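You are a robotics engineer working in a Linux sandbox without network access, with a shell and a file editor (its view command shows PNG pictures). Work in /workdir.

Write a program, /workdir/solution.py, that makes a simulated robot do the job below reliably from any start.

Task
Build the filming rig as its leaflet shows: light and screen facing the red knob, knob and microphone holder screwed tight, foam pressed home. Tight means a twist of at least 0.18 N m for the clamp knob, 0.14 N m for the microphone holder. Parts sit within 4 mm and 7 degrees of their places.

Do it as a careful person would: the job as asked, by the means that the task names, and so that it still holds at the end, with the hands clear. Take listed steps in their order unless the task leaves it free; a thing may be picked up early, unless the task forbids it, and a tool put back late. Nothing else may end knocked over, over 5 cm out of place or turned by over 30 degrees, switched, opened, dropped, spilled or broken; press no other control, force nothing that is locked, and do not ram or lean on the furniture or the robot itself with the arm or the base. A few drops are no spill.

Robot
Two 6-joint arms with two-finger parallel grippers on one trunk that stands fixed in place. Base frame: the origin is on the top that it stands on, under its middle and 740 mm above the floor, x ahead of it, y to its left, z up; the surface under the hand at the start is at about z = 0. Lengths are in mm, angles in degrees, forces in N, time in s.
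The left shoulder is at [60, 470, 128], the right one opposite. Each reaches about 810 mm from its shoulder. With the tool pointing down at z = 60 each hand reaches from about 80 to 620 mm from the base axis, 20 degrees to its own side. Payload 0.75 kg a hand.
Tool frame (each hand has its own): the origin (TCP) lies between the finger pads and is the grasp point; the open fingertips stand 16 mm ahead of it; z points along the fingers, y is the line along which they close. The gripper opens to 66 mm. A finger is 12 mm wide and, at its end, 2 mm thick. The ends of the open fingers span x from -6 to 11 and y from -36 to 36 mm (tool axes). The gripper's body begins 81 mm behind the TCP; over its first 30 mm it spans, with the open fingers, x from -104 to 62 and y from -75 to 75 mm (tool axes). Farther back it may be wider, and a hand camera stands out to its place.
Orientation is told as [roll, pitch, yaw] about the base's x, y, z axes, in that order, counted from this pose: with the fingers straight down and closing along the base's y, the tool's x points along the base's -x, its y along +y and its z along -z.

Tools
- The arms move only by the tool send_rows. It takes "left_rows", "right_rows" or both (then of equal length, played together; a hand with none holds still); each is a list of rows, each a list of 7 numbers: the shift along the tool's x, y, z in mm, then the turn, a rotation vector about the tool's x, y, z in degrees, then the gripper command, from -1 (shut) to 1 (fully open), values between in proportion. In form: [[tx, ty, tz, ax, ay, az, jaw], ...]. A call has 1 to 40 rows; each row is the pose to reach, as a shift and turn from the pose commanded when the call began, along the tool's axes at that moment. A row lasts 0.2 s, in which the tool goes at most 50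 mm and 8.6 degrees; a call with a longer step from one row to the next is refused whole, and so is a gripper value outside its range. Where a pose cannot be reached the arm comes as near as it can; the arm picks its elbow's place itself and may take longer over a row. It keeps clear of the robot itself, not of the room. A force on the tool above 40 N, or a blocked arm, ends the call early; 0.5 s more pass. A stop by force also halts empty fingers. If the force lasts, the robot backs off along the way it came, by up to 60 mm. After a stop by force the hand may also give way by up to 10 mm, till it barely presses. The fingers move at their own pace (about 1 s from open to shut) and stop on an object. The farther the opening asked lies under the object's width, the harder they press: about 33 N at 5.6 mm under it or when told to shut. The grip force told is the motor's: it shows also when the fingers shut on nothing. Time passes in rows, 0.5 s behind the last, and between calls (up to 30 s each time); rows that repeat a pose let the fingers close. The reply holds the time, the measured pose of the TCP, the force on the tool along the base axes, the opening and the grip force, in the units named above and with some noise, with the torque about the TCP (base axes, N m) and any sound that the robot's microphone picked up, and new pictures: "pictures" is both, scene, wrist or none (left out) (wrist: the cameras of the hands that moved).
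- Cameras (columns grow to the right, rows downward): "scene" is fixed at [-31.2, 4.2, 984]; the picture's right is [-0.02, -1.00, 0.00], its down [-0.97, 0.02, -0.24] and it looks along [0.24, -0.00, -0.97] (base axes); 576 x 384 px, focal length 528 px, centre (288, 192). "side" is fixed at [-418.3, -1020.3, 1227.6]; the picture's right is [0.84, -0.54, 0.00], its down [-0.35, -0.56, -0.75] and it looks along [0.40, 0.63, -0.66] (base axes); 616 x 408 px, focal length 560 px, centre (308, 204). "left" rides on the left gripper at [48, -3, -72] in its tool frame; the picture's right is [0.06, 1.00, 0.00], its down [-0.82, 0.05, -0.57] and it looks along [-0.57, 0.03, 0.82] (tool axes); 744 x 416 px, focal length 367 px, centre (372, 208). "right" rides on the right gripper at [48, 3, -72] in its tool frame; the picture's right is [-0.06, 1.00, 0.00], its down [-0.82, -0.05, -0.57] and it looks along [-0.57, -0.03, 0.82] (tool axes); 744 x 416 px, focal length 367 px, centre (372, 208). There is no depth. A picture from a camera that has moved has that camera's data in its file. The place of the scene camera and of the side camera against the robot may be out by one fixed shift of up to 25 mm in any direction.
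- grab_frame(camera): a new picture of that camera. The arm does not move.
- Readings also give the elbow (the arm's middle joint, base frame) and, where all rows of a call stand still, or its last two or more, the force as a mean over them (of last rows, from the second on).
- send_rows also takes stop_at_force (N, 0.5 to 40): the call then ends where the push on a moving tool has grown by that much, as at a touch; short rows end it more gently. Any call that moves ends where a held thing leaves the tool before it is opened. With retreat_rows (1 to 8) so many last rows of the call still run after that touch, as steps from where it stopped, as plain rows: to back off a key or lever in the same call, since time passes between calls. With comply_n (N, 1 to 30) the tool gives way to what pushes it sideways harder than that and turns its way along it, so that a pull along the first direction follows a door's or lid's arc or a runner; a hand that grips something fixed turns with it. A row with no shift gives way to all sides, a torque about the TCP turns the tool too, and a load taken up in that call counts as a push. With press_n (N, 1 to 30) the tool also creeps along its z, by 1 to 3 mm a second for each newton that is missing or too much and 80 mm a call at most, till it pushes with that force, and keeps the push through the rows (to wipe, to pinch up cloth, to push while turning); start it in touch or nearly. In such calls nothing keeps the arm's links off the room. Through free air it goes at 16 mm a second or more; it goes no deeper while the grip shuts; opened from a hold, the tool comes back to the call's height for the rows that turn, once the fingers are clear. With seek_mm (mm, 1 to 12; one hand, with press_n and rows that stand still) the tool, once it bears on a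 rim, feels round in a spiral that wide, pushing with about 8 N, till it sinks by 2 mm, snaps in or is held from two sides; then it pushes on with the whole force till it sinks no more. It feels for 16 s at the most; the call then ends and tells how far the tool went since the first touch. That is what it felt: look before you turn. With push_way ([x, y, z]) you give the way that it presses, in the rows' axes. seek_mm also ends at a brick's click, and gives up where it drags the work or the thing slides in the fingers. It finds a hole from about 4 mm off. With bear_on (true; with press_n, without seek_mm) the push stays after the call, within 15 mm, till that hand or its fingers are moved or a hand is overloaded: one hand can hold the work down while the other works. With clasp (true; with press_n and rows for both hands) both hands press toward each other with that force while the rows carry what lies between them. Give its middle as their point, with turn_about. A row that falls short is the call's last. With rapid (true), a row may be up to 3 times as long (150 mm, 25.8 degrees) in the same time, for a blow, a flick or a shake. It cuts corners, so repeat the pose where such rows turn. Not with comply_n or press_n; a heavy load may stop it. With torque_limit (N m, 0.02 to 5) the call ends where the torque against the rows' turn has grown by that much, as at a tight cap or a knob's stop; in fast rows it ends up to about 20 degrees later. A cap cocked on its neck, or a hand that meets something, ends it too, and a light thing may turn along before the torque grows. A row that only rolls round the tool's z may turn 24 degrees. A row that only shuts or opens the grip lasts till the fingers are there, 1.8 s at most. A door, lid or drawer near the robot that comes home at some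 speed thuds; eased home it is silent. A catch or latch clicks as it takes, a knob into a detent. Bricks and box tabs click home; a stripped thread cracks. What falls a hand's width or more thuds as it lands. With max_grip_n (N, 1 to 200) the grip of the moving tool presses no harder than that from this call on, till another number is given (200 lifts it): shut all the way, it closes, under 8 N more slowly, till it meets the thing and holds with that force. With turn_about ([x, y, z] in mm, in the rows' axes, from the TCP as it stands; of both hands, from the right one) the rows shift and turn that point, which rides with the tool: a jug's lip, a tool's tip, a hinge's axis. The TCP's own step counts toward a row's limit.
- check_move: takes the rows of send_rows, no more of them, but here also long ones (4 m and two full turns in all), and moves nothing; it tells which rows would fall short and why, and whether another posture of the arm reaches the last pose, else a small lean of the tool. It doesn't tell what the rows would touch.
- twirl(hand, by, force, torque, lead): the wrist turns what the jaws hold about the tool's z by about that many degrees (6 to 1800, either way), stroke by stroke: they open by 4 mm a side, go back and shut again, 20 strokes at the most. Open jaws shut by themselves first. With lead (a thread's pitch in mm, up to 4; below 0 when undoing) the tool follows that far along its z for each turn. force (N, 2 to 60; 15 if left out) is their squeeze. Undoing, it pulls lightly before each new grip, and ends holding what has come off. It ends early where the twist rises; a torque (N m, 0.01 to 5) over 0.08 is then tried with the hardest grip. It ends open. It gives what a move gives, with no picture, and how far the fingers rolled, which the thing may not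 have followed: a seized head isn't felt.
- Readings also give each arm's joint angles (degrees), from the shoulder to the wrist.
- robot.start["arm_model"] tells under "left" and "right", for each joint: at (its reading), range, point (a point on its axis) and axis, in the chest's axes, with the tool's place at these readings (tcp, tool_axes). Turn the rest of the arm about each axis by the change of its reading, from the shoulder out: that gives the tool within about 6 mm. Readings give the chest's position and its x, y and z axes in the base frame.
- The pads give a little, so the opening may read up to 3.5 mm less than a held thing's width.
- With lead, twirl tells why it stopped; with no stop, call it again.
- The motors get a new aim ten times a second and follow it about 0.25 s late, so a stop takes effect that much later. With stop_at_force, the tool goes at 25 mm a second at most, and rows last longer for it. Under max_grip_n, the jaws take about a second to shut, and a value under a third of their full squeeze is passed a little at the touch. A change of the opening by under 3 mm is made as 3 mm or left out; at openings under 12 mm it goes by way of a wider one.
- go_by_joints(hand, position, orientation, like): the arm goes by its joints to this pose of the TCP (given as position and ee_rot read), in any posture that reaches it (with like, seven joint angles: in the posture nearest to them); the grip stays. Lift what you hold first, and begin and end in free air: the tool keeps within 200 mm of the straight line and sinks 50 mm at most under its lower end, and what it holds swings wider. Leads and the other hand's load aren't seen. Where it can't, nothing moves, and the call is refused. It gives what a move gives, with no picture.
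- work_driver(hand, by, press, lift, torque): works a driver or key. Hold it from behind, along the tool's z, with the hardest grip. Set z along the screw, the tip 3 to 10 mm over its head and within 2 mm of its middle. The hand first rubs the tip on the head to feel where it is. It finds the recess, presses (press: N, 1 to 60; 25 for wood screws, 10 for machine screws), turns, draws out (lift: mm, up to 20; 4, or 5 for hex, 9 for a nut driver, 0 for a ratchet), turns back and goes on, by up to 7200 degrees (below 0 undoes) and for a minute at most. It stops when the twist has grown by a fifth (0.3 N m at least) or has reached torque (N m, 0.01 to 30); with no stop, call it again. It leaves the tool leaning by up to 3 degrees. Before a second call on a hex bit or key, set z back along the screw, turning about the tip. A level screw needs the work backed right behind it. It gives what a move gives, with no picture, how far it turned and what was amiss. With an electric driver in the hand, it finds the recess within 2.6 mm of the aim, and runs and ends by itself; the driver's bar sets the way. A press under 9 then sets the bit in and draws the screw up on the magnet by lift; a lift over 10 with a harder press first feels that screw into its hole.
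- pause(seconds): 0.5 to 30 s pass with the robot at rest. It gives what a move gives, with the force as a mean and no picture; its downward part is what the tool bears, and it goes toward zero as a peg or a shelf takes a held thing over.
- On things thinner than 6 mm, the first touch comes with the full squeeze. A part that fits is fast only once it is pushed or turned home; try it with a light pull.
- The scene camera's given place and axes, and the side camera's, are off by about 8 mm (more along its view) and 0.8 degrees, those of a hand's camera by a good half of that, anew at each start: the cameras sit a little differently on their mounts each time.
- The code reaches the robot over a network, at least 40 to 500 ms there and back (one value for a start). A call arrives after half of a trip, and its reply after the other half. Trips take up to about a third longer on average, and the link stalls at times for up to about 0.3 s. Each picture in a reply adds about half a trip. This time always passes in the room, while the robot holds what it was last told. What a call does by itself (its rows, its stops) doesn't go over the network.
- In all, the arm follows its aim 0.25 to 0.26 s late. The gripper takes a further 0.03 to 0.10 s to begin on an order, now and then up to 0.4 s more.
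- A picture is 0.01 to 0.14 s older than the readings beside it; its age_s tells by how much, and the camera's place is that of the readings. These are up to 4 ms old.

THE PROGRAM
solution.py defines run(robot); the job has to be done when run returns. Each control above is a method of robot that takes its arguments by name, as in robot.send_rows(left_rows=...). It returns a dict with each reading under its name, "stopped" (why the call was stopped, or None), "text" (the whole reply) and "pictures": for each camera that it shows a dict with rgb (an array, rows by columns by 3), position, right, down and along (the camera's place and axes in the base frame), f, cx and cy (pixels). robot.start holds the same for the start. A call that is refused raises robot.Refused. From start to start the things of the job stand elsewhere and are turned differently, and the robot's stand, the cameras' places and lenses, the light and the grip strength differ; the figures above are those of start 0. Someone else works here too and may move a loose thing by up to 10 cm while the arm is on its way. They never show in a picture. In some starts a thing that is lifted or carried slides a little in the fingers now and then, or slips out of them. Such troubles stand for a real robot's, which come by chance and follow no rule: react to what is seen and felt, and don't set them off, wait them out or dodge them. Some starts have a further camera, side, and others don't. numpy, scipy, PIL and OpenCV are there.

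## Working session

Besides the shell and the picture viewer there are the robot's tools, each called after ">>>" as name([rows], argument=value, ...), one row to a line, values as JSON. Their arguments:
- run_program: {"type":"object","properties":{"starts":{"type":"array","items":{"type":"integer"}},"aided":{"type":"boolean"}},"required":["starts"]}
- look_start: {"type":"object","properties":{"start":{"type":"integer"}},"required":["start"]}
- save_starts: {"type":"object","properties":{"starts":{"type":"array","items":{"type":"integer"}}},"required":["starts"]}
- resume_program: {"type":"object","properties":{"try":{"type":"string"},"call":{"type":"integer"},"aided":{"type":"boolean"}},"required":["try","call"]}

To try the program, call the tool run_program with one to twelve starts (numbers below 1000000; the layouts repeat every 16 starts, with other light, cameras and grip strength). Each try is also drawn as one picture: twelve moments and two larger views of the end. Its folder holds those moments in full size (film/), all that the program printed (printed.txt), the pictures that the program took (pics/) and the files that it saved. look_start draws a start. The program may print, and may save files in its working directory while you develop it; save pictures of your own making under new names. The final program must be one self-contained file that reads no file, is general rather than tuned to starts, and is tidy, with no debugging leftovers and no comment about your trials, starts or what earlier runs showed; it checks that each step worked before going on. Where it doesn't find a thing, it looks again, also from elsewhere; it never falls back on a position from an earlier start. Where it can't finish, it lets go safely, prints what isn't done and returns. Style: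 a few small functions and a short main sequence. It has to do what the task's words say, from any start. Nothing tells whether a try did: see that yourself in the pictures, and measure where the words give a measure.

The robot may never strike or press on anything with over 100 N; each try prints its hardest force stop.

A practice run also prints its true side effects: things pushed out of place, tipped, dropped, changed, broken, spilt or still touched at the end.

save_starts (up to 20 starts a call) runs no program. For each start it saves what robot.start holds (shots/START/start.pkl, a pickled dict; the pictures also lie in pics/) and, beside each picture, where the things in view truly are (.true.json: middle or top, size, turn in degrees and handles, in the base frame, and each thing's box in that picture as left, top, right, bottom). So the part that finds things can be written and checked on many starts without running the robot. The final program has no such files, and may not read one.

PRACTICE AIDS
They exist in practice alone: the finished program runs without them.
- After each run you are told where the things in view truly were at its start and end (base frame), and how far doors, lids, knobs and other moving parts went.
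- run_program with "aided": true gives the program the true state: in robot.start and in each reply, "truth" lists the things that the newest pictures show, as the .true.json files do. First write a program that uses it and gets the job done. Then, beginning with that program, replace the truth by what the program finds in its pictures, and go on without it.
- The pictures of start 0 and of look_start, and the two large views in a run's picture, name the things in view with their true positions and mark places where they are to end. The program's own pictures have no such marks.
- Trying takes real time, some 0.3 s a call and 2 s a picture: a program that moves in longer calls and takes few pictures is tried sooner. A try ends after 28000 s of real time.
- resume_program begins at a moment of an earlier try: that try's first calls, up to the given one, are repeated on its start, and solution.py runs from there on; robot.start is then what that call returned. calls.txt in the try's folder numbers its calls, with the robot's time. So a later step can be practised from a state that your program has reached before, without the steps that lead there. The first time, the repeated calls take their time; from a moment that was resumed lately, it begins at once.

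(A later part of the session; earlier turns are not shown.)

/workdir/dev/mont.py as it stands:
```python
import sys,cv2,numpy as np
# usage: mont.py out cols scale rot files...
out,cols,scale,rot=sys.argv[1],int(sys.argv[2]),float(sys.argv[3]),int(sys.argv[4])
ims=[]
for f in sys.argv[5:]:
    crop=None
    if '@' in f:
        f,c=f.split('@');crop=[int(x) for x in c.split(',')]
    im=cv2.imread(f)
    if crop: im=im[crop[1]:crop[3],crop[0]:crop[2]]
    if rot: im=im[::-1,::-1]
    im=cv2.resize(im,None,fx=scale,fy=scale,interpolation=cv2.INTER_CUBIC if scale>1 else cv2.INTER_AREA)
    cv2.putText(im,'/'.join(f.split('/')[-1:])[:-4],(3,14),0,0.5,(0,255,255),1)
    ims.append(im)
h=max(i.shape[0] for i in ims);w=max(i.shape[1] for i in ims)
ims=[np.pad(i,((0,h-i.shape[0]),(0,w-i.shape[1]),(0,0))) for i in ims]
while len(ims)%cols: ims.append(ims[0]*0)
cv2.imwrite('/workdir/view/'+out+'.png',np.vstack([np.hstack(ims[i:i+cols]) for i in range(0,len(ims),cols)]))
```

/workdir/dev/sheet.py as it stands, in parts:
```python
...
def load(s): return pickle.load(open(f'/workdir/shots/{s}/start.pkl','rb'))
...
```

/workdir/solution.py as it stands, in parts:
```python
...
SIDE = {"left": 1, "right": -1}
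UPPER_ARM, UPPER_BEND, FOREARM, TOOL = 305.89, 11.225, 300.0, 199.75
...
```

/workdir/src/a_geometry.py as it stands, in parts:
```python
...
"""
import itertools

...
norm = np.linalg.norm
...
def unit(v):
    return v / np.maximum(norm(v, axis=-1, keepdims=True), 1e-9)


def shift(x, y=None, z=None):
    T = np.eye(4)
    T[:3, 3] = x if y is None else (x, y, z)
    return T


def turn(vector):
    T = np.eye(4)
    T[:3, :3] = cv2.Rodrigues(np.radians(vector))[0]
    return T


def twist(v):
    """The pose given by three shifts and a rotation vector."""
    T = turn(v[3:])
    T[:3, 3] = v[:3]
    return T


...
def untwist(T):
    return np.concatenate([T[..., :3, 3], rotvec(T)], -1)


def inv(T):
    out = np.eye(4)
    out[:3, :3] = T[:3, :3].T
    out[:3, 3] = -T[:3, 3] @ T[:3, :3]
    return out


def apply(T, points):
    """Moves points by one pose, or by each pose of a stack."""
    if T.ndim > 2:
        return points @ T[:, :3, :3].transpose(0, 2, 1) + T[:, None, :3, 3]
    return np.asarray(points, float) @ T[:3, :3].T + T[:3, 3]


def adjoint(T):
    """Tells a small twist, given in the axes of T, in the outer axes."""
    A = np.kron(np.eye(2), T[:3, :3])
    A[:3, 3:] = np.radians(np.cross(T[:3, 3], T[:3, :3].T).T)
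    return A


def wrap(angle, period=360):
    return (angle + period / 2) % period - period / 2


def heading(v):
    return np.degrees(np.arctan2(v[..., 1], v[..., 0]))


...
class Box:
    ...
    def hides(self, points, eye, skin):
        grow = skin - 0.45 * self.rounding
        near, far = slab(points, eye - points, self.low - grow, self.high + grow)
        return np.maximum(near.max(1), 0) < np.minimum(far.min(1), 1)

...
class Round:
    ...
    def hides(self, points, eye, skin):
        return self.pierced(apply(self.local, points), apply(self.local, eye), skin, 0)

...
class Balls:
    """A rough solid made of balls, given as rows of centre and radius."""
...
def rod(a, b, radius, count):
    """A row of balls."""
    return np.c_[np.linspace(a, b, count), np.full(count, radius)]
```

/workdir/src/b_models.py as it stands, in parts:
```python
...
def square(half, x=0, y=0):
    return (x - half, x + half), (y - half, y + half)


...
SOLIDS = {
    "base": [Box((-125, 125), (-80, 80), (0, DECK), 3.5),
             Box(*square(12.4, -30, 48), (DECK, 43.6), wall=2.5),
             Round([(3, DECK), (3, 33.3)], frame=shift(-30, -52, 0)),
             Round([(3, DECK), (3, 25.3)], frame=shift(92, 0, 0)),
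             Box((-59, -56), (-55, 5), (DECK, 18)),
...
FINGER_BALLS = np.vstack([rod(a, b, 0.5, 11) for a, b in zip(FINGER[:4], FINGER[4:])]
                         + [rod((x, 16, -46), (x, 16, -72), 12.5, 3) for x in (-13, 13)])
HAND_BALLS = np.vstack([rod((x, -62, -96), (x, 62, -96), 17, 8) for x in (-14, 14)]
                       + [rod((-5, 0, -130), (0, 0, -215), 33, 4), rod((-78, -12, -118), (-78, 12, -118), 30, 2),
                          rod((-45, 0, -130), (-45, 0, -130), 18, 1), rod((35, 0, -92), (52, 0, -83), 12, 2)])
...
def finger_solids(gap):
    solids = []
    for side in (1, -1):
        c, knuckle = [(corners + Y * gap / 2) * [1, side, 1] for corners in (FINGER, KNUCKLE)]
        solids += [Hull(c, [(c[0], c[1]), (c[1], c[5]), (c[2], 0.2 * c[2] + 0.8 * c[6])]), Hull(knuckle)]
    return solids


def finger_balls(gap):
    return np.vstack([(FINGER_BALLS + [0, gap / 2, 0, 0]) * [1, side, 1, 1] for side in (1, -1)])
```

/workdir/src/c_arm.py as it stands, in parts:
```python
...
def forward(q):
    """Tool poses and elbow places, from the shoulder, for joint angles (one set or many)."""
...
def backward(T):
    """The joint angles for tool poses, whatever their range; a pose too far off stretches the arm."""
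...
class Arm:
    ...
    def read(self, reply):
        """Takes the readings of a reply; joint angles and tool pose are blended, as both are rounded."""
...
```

View /workdir/view/m.png

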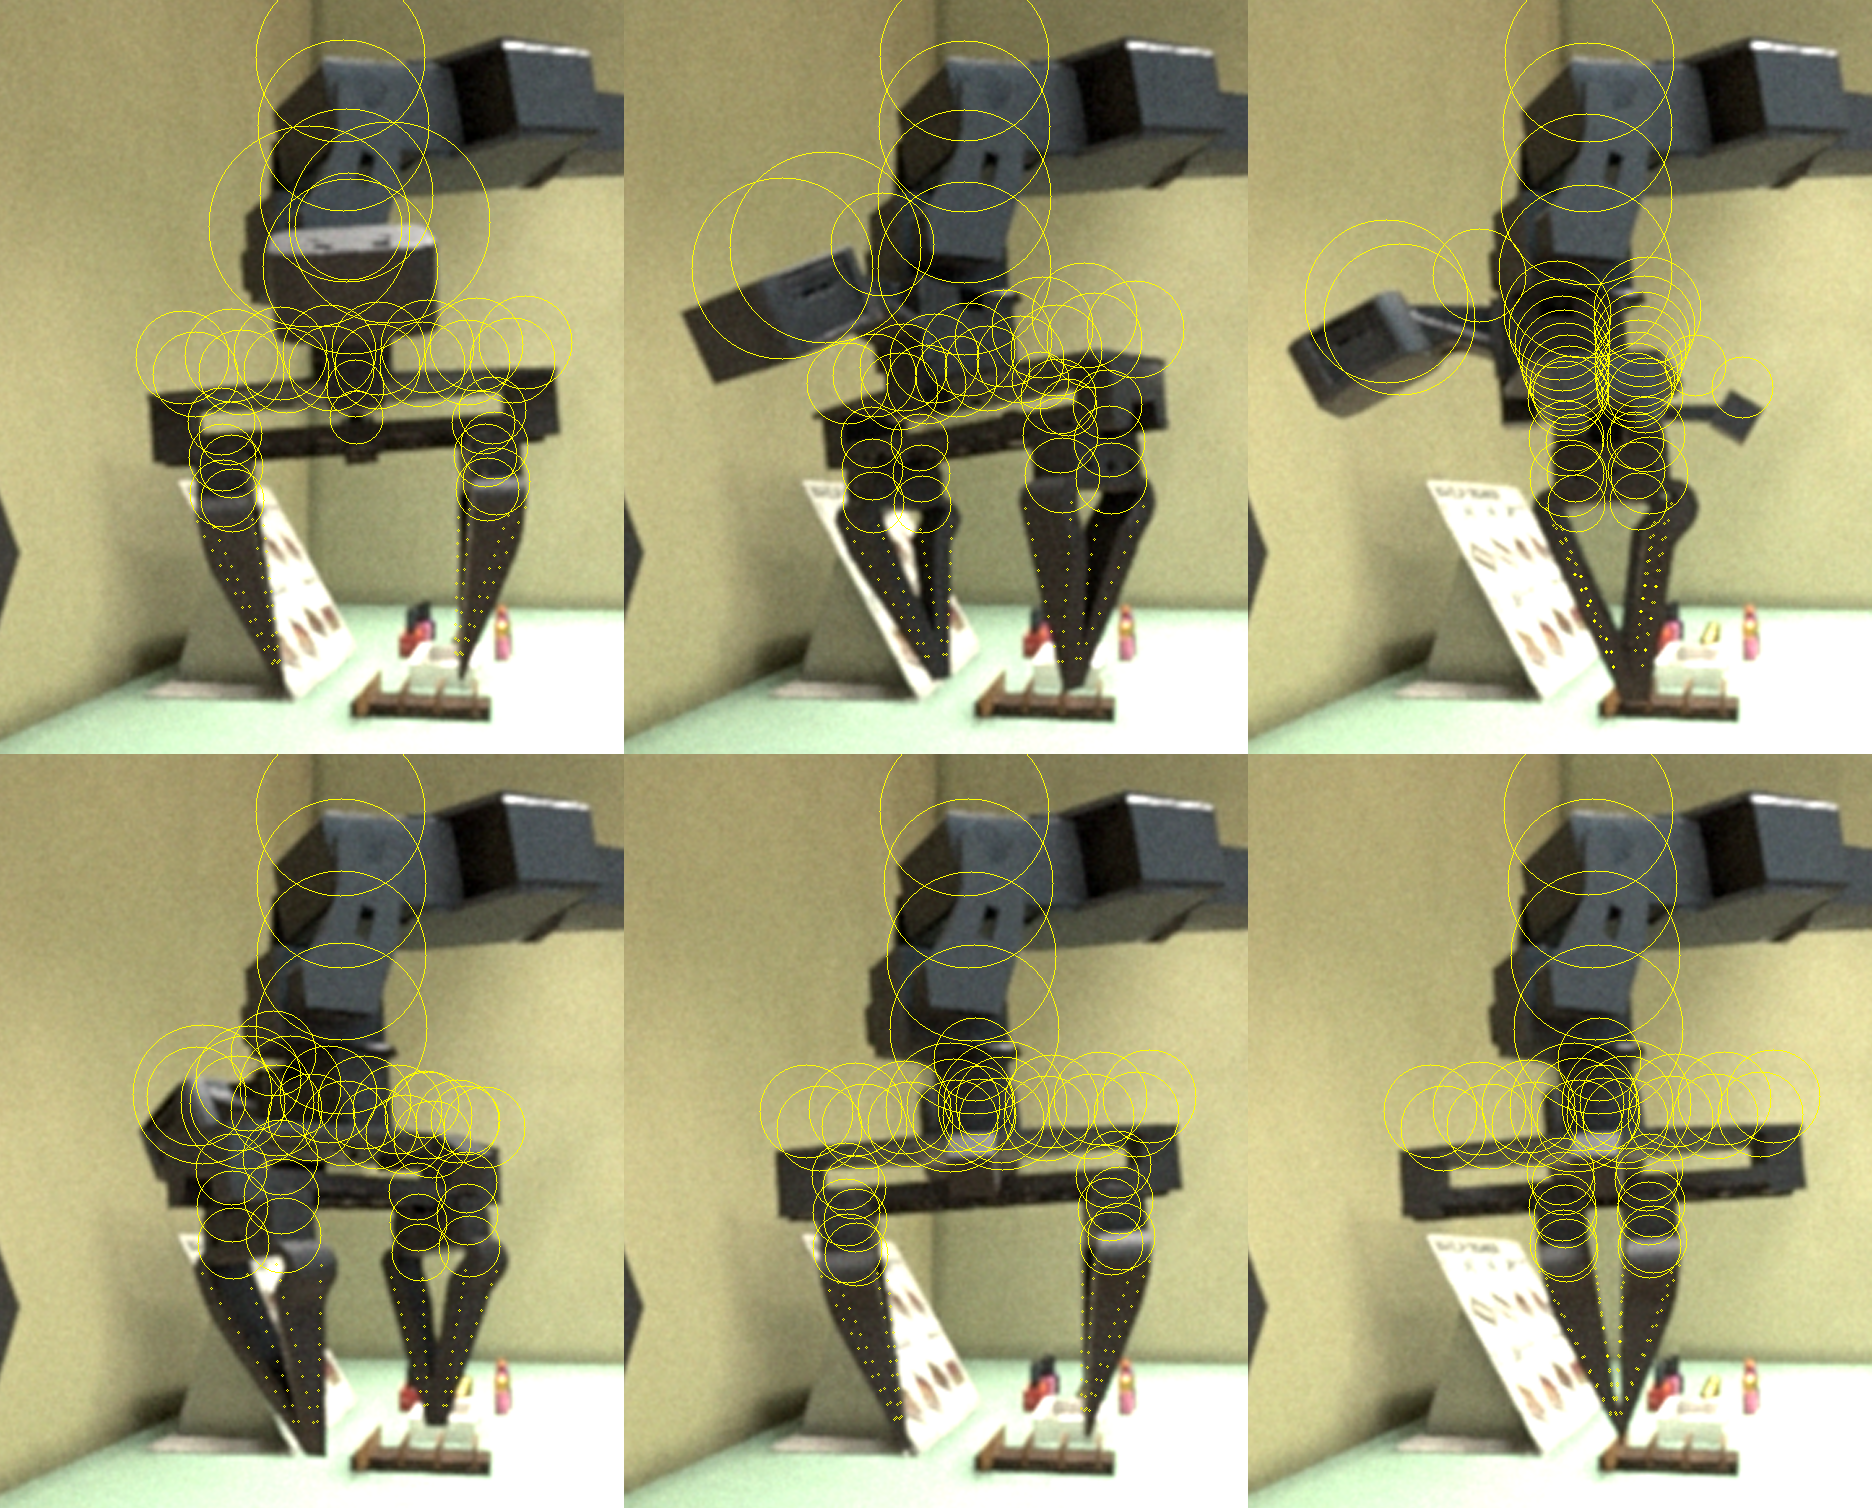

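```bash
cd /workdir && python - <<'EOF'
s=open('/workdir/src/b_models.py').read()
a=s.index('HAND_BALLS');b=s.index('STAND')
s=s[:a]+'''HAND_BALLS = np.vstack([rod((x, -64, -82), (x, 64, -82), 13, 9) for x in (-15, 15)]
                       + [rod((-5, 0, -112), (0, 0, -200), 33, 4), rod((36, 0, -80), (53, 0, -79), 10, 2)]
                       + [rod((-88, y, -105), (-62, y, -115), 21, 2) for y in (-9, 9)])
'''+s[b:]
s=s.replace("rod((x, 16, -46), (x, 16, -72), 12.5, 3)","rod((x, 16, -44), (x, 16, -60), 12.5, 2)")
open('/workdir/src/b_models.py','w').write(s)
EOF
cat > src/d_belief.py <<'EOF'
# ---------------------------------------------------------------- what is known about where things are

class Belief:
    """A Kalman filter over a tree of frames: error holds a correction on trial, cov its covariance."""

    def __init__(self):
        self.frames, self.error, self.cov = [], np.zeros(0), np.zeros((0, 0))

    def add(self, frame, spread):
        self.frames.append(frame)
        self.error, self.cov = np.pad(self.error, (0, 6)), np.pad(self.cov, (0, 6))
        self.cov[-6:, -6:] = np.diag(np.square(spread))
        return slice(len(self.error) - 6, len(self.error))

    def accept(self):
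        for frame in self.frames:
            frame.accept()
        self.error[:] = 0


class Frame:
    """A pose relative to a parent frame, with six error terms in the filter."""

    def __init__(self, belief, parent, local, spread=(0,) * 6):
        self.belief, self.parent, self.local = belief, parent, local
        self.terms = belief.add(self, spread)

    def step(self):
        return self.local @ twist(self.belief.error[self.terms])

    def accept(self):
        self.local = self.step()

    def own_effect(self):
        return np.eye(6)

    def pose(self):
        return self.parent.pose() @ self.step() if self.parent else self.step()

    def effect(self):
        """How each error term of the filter moves this frame, in its own axes."""
        A = adjoint(inv(self.step())) @ self.parent.effect() if self.parent else np.zeros((6, len(self.belief.error)))
        A[:, self.terms] = self.own_effect()
        return A

    def effect_against(self, other):
        return self.effect() - adjoint(inv(self.pose()) @ other.pose()) @ other.effect()

    def loosen(self, spread, about=None):
        """Adds doubt along and round the axes of a pose (by default its own)."""
        B = (np.eye(6) if about is None else adjoint(inv(self.pose()) @ about)) * spread
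        self.belief.cov[self.terms, self.terms] += B @ B.T

    def attach(self, parent):
        """From now on it rides with another frame."""
        F = np.eye(len(self.belief.error))
        F[self.terms] = self.effect_against(parent)
        self.belief.cov = F @ self.belief.cov @ F.T
        self.parent, self.local = parent, inv(parent.pose()) @ self.pose()

    def put(self, parent, local, spread, about=None):
        """Forgets what was known of it and starts anew."""
        self.parent, self.local = parent, local
        self.belief.cov[self.terms], self.belief.cov[:, self.terms] = 0, 0
        self.loosen(spread, about)

    def tell(self, rows, misses, spread):
        """Takes in that this frame's twist in its parent, times rows, equals misses."""
        cov = self.belief.cov
        A = np.zeros((len(rows), len(cov)))
        A[:, self.terms] = rows
        gain = cov @ A.T @ np.linalg.inv(A @ cov @ A.T + np.diag(np.square(spread)))
        self.belief.error[:] = gain @ misses
        self.belief.cov = cov - gain @ A @ cov
        self.belief.accept()


class Thing(Frame):
    """A part of the rig or another thing on the table; without a parent, its place isn't known."""

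    def __init__(self, belief, name):
        super().__init__(belief, None, np.eye(4))
        self.name, self.solids = name, SOLIDS[name]
        self.skin = np.vstack([points for solid in self.solids for eye in ([900, 0, 0], [0, 900, 0], [40, 40, 900])
                               for points, _, _ in solid.edges(np.array(eye, float), 12)])
        self.skin = np.unique(self.skin.round(1), axis=0)
        self.middle = (self.skin.min(0) + self.skin.max(0)) / 2
        self.radius = norm(self.skin - self.middle, axis=1).max() + 5

    def centre(self):
        return apply(self.pose(), self.middle)


class Camera(Frame):
    def __init__(self, name, *frame):
        super().__init__(*frame)
        self.name = name


class Hand(Frame):
    """The true tool frame of an arm: its error terms are the offsets of the joints' readings."""

    def __init__(self, table, arm):
        self.arm, self.name, self.offsets, self.seen_at = arm, arm.name, np.zeros(6), arm.q
        mount = Frame(table.belief, table, arm.shoulder, (6, 6, 1.5, 0.1, 0.1, 0))
        super().__init__(table.belief, mount, None, (0.8, 0.6, 0.6, 2, 1.8, 1.8))
        eye = shift(48, -3 * SIDE[arm.name], -72) @ turn(Z * (90 - 3.44 * SIDE[arm.name])) @ turn(X * -35.1)
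        self.camera = Camera(arm.name, table.belief, self, eye, (3, 3, 7, 0.3, 0.3, 0.3))

    @property
    def solids(self):
        return finger_solids(self.arm.gap)

    def step(self):
        return forward(self.arm.q + self.offsets + self.belief.error[self.terms])[0]

    def accept(self):
        self.offsets = self.offsets + self.belief.error[self.terms]

    def own_effect(self):
        q = self.arm.q + self.offsets
        return untwist(inv(forward(q)[0]) @ forward(q + 0.01 * np.eye(6))[0]).T / 0.01

    def age(self):
        """The offsets wander a little as the posture changes."""
        self.loosen(np.array([1, 1, 1, 2, 2, 2]) * 0.004 * np.sqrt(np.abs(self.arm.q - self.seen_at).max()))
        self.seen_at = self.arm.q

    def pose_at(self, q):
        return self.parent.pose() @ forward(q + self.offsets)[0]

    def joints_for(self, T):
        return backward(inv(self.parent.pose()) @ T) - self.offsets

    def balls(self, q, gap):
        """Centres (for each set of joint angles) and radii of the balls that make up fingers, hand and arm."""
        T, elbow = forward(np.atleast_2d(q) + self.offsets)
        own = np.vstack([finger_balls(gap), HAND_BALLS])
        wrist, share = T[:, :3, 3] - TOOL * T[:, :3, 2], np.linspace(0.15, 1, 7)[:, None]
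        centres = np.hstack([apply(T, own[:, :3]), wrist[:, None] + share * (elbow - wrist)[:, None],
                             share[2:] * elbow[:, None]])
        return apply(self.parent.pose(), centres), np.r_[own[:, 3], np.full(12, 36)]

    def body(self, q=None, gap=None):
        centres, radii = self.balls(self.arm.q if q is None else q, self.arm.gap if gap is None else gap)
        return Balls(np.c_[centres[0], radii])


# ---------------------------------------------------------------- fitting outlines to pictures

WAYS = 8


class Picture:
    """A picture and its edges."""

    def __init__(self, shot, camera):
        self.camera, self.f, self.middle = camera, shot["f"], np.array([shot["cx"], shot["cy"]]) - 0.5
        self.rgb = shot["rgb"].astype(np.float32)
        self.size = np.array(self.rgb.shape[1::-1])

    def project(self, points):
        return points[..., :2] / np.maximum(points[..., 2:], 1) * self.f + self.middle

    def holds(self, points, border=4):
        uv = self.project(points)
        return (points[..., 2] > 20) & np.all((uv > border) & (uv < self.size - 1 - border), -1)

    def normals(self, points, ways):
        return unit(self.project(points + 0.1 * ways) - self.project(points))[..., ::-1] * [1, -1]

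    def sample(self, uv):
        uv = uv.astype(np.float32)
        return cv2.remap(self.rgb, uv[..., 0], uv[..., 1], cv2.INTER_LINEAR, borderMode=cv2.BORDER_REPLICATE)

    def nearest_edges(self, uv, normals, reach):
        """Along each normal, the offset of the likeliest edge and how clear it is (0 to 1)."""
        s = np.arange(-reach - 1, reach + 1.1, 0.5)
        line = uv[:, None] + normals[:, None] * s[:, None]
        profile = sum(self.sample(line + k * normals[:, None, ::-1] * [1, -1]) for k in (-1.5, 0, 1.5)) / 3
        slope = norm(profile[:, 2:] - profile[:, :-2], axis=2)
        before, here, after, s = slope[:, :-2], slope[:, 1:-1], slope[:, 2:], s[2:-2]
        strength = here / (0.03 * norm(profile[:, 2:-2], axis=2) + 2)
        peak = (here >= before) & (here > after) & (strength > 0.6)
        best = np.arange(len(uv)), (peak * np.minimum(strength, 4) ** 1.5 * np.exp(-2 * (s / reach) ** 2)).argmax(1)
        offset = s + 0.25 * (before - after) / np.minimum(before - 2 * here + after, -1e-6)
        return offset[best] * peak[best], np.minimum(strength[best] / 1.6, 1) * peak[best]

    @functools.cached_property
    def edge_distances(self):
        """For faint and for clear edges, and for each direction, every pixel's distance to such an edge."""
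        smooth = np.log(cv2.GaussianBlur(self.rgb, (0, 0), 0.9) + 38)
        gx, gy = [(cv2.Sobel(smooth, -1, k, 1 - k) * 1000).astype(np.int16) for k in (1, 0)]
        doubled = ((gx + 1j * gy) ** 2).sum(2)
        way = np.angle(doubled) / (2 * np.pi) * WAYS
        maps = np.empty((WAYS,) + way.shape + (2,), np.float32)
        for level, least in enumerate((130, 350)):
            edges = cv2.Canny(gx, gy, 0.7 * least, least, L2gradient=True) > 0
            for k in range(WAYS):
                others = ~(edges & (np.abs(wrap(way - k, WAYS)) < 0.95))
                maps[k, ..., level] = cv2.distanceTransform(others.astype(np.uint8), cv2.DIST_L2, 3)
        return maps

    def closeness(self, uv, normals, slack):
        """How near (0 to 1) each pixel lies to an edge of the same direction."""
        way = np.round(heading(normals) / 180 * WAYS).astype(int) % WAYS
        at = np.clip(uv + 0.5, 0, self.size - 1).astype(int)
        return np.clip(1.15 - self.edge_distances[way, at[..., 1], at[..., 0]] / slack, 0, 1).mean(-1)


def outline(picture, solids, T, blockers=(), spacing=4.0):
    """The edge points of solids at pose T (camera axes) that are in sight: places, directions and ways out.

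    blockers are other solids, each with its pose in camera axes and the margin to keep round it.
    """
    eye = inv(T)[:3, 3]
    pieces = [piece for solid in solids
              for piece in solid.edges(eye, max(norm(eye - solid.middle), 60) / picture.f * spacing)]
    edge = np.stack([np.vstack(column) for column in zip(*pieces)])
    edge = edge[:, picture.holds(apply(T, edge[0]))]
    for others, pose, margin in [(solids, T, -0.15), *blockers]:
        into = inv(pose) @ T
        for solid in others:
            if edge.size:
                edge = edge[:, ~solid.hides(apply(into, edge[0]), apply(into, eye), margin)]
    return edge


def pixel_rates(picture, T, points):
    """How the points' pixels move as the frame T that carries them is twisted."""
    p = apply(T, points)
    by_place = np.concatenate([np.zeros((len(p), 2, 2)) + np.eye(2), -p[:, :2, None] / p[:, 2:, None]], 2)
    by_shift = by_place * (picture.f / p[:, 2:, None]) @ T[:3, :3]
    return np.concatenate([by_shift, np.radians(np.cross(points[:, None], by_shift))], 2)


def rough_twist(picture, T, edge, doubt):
    """Searches the doubt about a pose for the twist that lays the outline best on the picture's edges."""
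    points, ways, _ = edge[:, ::len(edge[0]) // 160 + 1]
    sizes, axes = np.linalg.eigh(doubt)
    root = axes * np.sqrt(np.maximum(sizes, 0))
    rates = pixel_rates(picture, T, points).reshape(-1, 6) @ root
    _, spreads, modes = np.linalg.svd(rates / np.sqrt(len(points)), full_matrices=False)
    uv, normals = picture.project(apply(T, points)), picture.normals(apply(T, points), ways @ T[:3, :3].T)
    random, best, width = np.random.default_rng(0), np.zeros((1, 6)), 1.5 * spreads[0]
    while width > 1.5:
        tries = best[random.integers(len(best), size=1500)]
        tries = np.vstack([best, tries + random.normal(size=tries.shape) * np.minimum(width / (spreads + 1e-6), 1.3)
                           * (spreads > 0.15 * width)])
        width /= 2
        moved = uv + (tries @ modes @ rates.T).reshape(len(tries), -1, 2)
        score = picture.closeness(moved, normals, max(0.8 * width, 2.5)).mean(1) - 0.004 * (tries ** 2).sum(1)
        best = tries[np.argsort(-score)[:40]]
    return root @ (best[0] @ modes)


def fit(picture, thing, blockers, least=0.5):
    """Lays a thing's outline on a picture and, if at least that share of it lies on edges, tells the filter.

    Returns the share, or None where too little of the thing is in sight.
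    """
    belief, camera = thing.belief, picture.camera
    T = inv(camera.pose()) @ thing.pose()
    edge = outline(picture, thing.solids, T, blockers)
    if len(edge[0]) < 14:
        return None
    A = thing.effect_against(camera)
    doubt = A @ belief.cov @ A.T
    floor = np.diag(np.square([0.06 + 0.0006 * norm(T[:3, 3])] * 3 + [0.06] * 3))
    first = rough_twist(picture, T, edge, doubt)
    belief.error[:] = belief.cov @ A.T @ np.linalg.solve(doubt + floor, first)
    leeway = np.zeros(6)
    for reach in (5, 4, 3, 2, 2):
        A = thing.effect_against(camera)
        doubt, moved = A @ belief.cov @ A.T + floor, A @ belief.error + leeway
        T = inv(camera.pose()) @ thing.pose() @ twist(leeway)
        if reach == 3 or (reach == 5 and first.any()):
            edge = outline(picture, thing.solids, T, blockers)
            if len(edge[0]) < 14:
                belief.error[:] = 0
                return None
        points = apply(T, edge[0])
        normals = picture.normals(points, edge[1] @ T[:3, :3].T)
        offsets, clear = picture.nearest_edges(picture.project(points), normals, reach)
        J = np.einsum("ni,nij->nj", normals, pixel_rates(picture, T, edge[0]))
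        left = offsets
        for _ in range(4):
            weight = clear / (1 + (3 * left / reach) ** 2) ** 2 * min(1.0, 12 / np.sqrt(len(J)))
            H = J.T @ (J * weight[:, None])
            pull = np.linalg.solve(np.eye(6) + H @ doubt, J.T @ (weight * offsets) + H @ moved)
            left = offsets - J @ (doubt @ pull - moved)
        belief.error[:], leeway = belief.cov @ A.T @ pull, floor @ pull
    share = np.average(clear * (np.abs(left) < 1.2), weights=0.4 + 0.6 * edge[2].any(1))
    surprise = pull @ doubt @ pull
    note(picture, thing, points, clear * (np.abs(left) < 1.2), share, surprise)  # DEV
    share -= max(surprise - 25, 0) / 100
    if share >= least:
        gain = belief.cov @ A.T
        shrink = gain @ np.linalg.solve(np.eye(6) + H @ doubt, H) @ gain.T
        belief.cov = belief.cov - (shrink + shrink.T) / 2
        belief.accept()
    belief.error[:] = 0
    return share


EOF
sed -i 's/^import itertools/import functools\nimport itertools/' src/a_geometry.py
```

```text
(no output)
```

```bash
cd /workdir && python - <<'EOF'
import json,pickle
for s in range(16):
    T={}
    import glob
    for f in glob.glob(f'shots/{s}/pics/*.true.json'):
        for t in json.load(open(f))['things']: T[t['name']]=t
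    print(s,' '.join('%s(%d,%d|%d)'%(k.split()[-1][:4],*T[k]['centre'][:2],T[k]['yaw']) for k in ['filming rig base','parts board','leaflet','microphone','phone cradle','clamp knob','microphone holder','foam cover']))
EOF
python dev/mont.py m 4 0.75 0 $(for s in 0 6 7 8 9 10 11 12 13 14 15 1; do echo shots/$s/pics/000_side.png; done)
```

```text
0 base(272,-69|179) boar(208,191|-56) leaf(525,-94|-89) micr(277,94|-21) crad(43,-121|-34) knob(281,-249|106) hold(147,-244|-112) cove(369,-291|-9)
1 base(328,-37|-80) boar(369,226|-90) leaf(616,-215|-89) micr(211,200|-52) crad(214,-368|-113) knob(478,-185|-105) hold(309,-279|2) cove(173,-195|72)
2 base(212,-42|-2) boar(320,164|-83) leaf(618,-152|-88) micr(198,269|75) crad(439,-15|-10) knob(402,-123|176) hold(423,-282|118) cove(246,-198|3)
3 base(375,-47|92) boar(437,236|-72) leaf(628,-158|-89) micr(202,245|104) crad(299,-250|-154) knob(109,-232|163) hold(244,61|54) cove(391,-248|-143)
4 base(328,12|-179) boar(444,221|-88) leaf(612,-156|-96) micr(223,194|148) crad(239,-199|-128) knob(319,-350|63) hold(380,-164|93) cove(426,-287|131)
5 base(244,-46|-17) boar(446,220|-76) leaf(618,-175|-90) micr(209,176|-174) crad(335,-429|73) knob(199,-340|-170) hold(445,-130|45) cove(431,-383|-78)
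6 base(188,-101|-64) boar(418,241|-61) leaf(628,-160|-87) micr(244,254|5) crad(456,30|57) knob(326,-414|54) hold(392,-71|97) cove(196,-296|85)
7 base(234,-31|176) boar(407,237|-69) leaf(601,-126|-92) micr(229,204|3) crad(305,-421|46) knob(108,-256|178) hold(385,-171|-50) cove(415,-313|-145)
8 base(211,-48|9) boar(287,181|-94) leaf(528,-139|-89) micr(147,112|-156) crad(146,-277|-56) knob(366,-392|-177) hold(262,-262|103) cove(326,-269|-4)
9 base(352,-18|-96) boar(460,253|-105) leaf(608,-236|-86) micr(511,70|65) crad(180,-127|-162) knob(281,-371|63) hold(308,-427|179) cove(375,-250|-118)
10 base(288,-129|-31) boar(312,162|-61) leaf(631,-183|-89) micr(532,236|21) crad(276,-388|-66) knob(473,-86|-141) hold(365,-473|65) cove(433,-310|-63)
11 base(270,-79|18) boar(440,248|-123) leaf(585,-288|-93) micr(212,200|35) crad(216,-286|-36) knob(428,-313|176) hold(336,-268|25) cove(417,-249|-103)
12 base(212,21|79) boar(448,241|-105) leaf(560,-131|-86) micr(402,88|-99) crad(284,-207|74) knob(170,-260|158) hold(387,-228|-1) cove(123,-197|-80)
13 base(233,-62|91) boar(166,225|-94) leaf(451,-204|-96) micr(58,117|-148) crad(180,-275|-19) knob(261,-232|56) hold(39,-215|70) cove(100,-320|176)Traceback (most recent call last):
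  File "<stdin>", line 7, in <module>
  File "<stdin>", line 7, in <genexpr>
KeyError: 'parts board'
```

View /workdir/view/m.png

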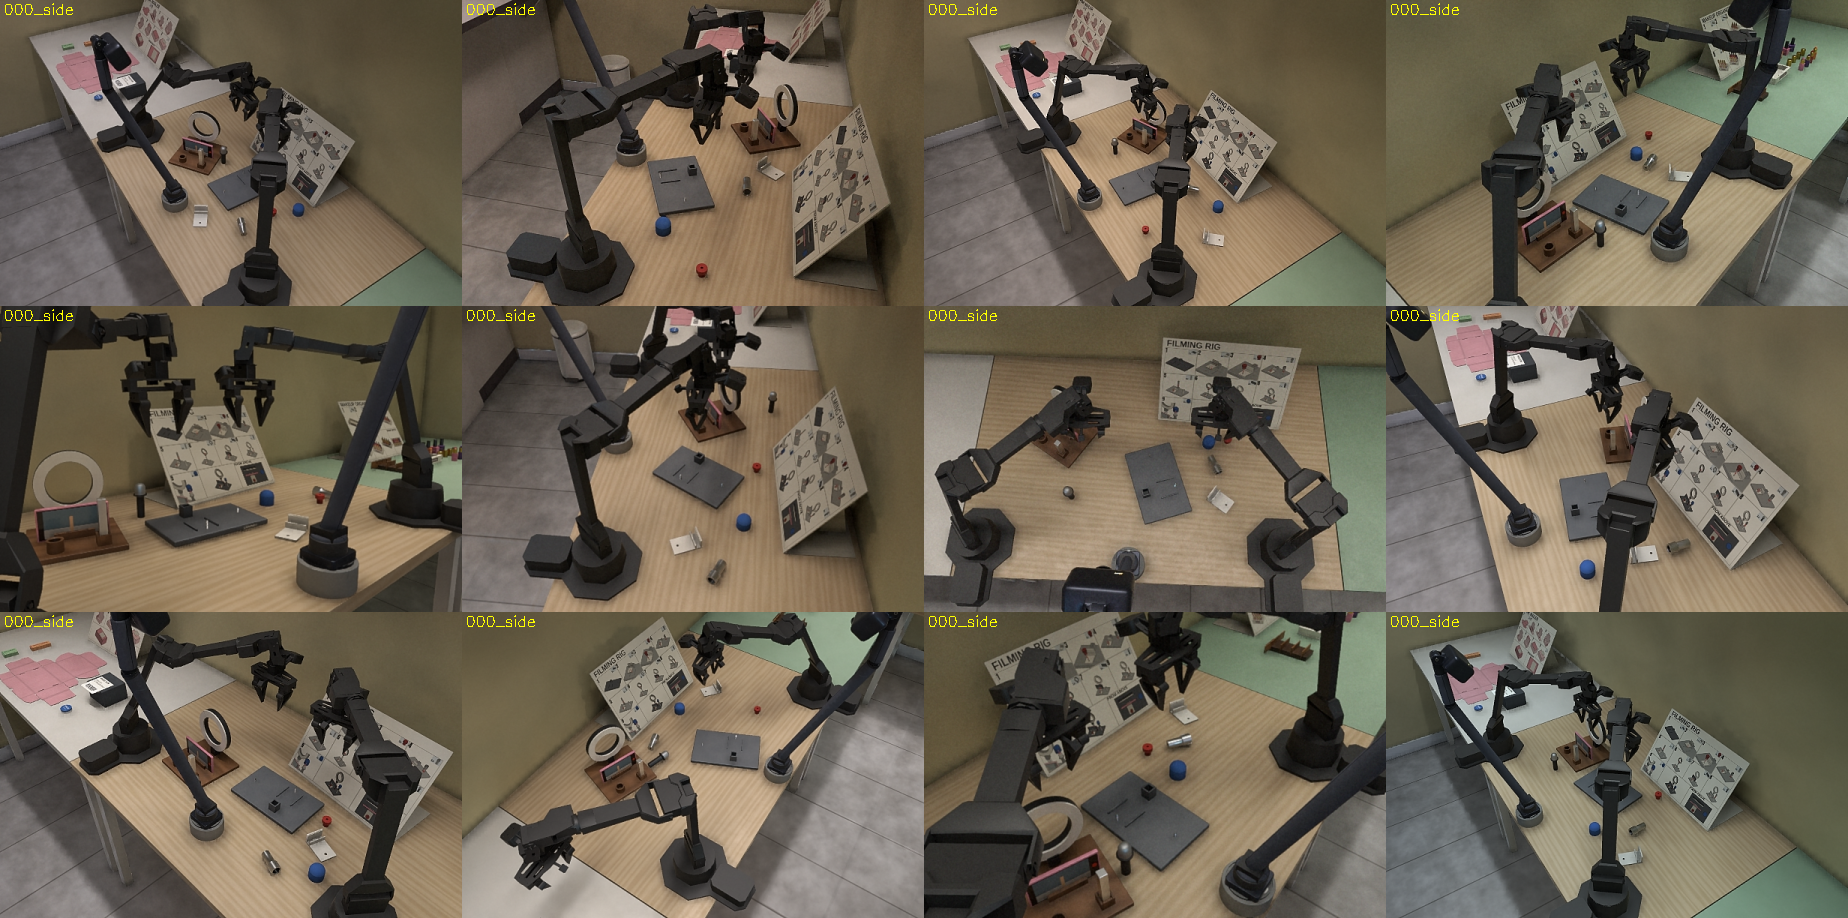

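```bash
cd /workdir && python - <<'EOF'
import json,pickle,glob
for s in (14,15):
    T={}
    for f in glob.glob(f'shots/{s}/pics/*.true.json'):
        for t in json.load(open(f))['things']: T[t['name']]=t
    for t in T.values(): print(s,t['name'],t['centre'],t['size'],t['yaw'],t['tilt'])
EOF
python dev/mont.py m 2 2.2 0 shots/14/pics/000_side.png@100,50,500,350 shots/14/pics/000_scene.png@80,20,480,320
```

```text
14 filming rig base [210.0, 9.0, 22.0] [250.0, 160.0, 44.0] 24.0 0
14 square post [400.0, 287.0, 60.0] [16.0, 16.0, 95.0] -109.0 0
14 ring light [539.0, 293.0, 104.0] [146.0, 24.0, 171.0] -109.0 0
14 phone cradle [428.0, -241.0, 17.0] [50.0, 79.0, 34.0] 143.0 0
14 phone [477.0, 314.0, 47.0] [144.0, 9.0, 70.0] -109.0 0
14 microphone [395.0, 190.0, 15.0] [34.0, 34.0, 89.0] -22.0 83
14 clamp knob [203.0, -232.0, 13.0] [27.0, 27.0, 26.0] 95.0 0
14 microphone holder [460.0, 134.0, 14.0] [29.0, 29.0, 64.0] 106.0 86
14 foam cover [473.0, -68.0, 21.0] [42.0, 42.0, 42.0] -136.0 0
14 label feeder [260.0, 908.0, 38.0] [120.0, 118.0, 75.0] -90.0 0
14 leaflet [627.0, -45.0, 133.0] [420.0, 193.0, 265.0] -92.0 0
15 filming rig base [271.0, -26.0, 22.0] [250.0, 160.0, 44.0] 175.0 0
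15 square post [195.0, 182.0, 60.0] [16.0, 16.0, 95.0] -110.0 0
15 ring light [334.0, 183.0, 104.0] [146.0, 24.0, 171.0] -110.0 0
15 phone cradle [424.0, -405.0, 17.0] [50.0, 79.0, 34.0] -110.0 0
15 phone [273.0, 206.0, 47.0] [144.0, 9.0, 70.0] -110.0 0
15 microphone [212.0, 104.0, 45.0] [34.0, 34.0, 89.0] -145.0 0
15 clamp knob [402.0, -206.0, 13.0] [27.0, 27.0, 26.0] 122.0 0
15 microphone holder [358.0, -285.0, 14.0] [29.0, 29.0, 64.0] 58.0 86
15 foam cover [293.0, -189.0, 21.0] [42.0, 42.0, 42.0] 103.0 0
15 parts board [273.0, 206.0, 20.0] [190.0, 190.0, 40.0] -110.0 0
15 leaflet [626.0, -193.0, 133.0] [420.0, 193.0, 265.0] -92.0 0
```

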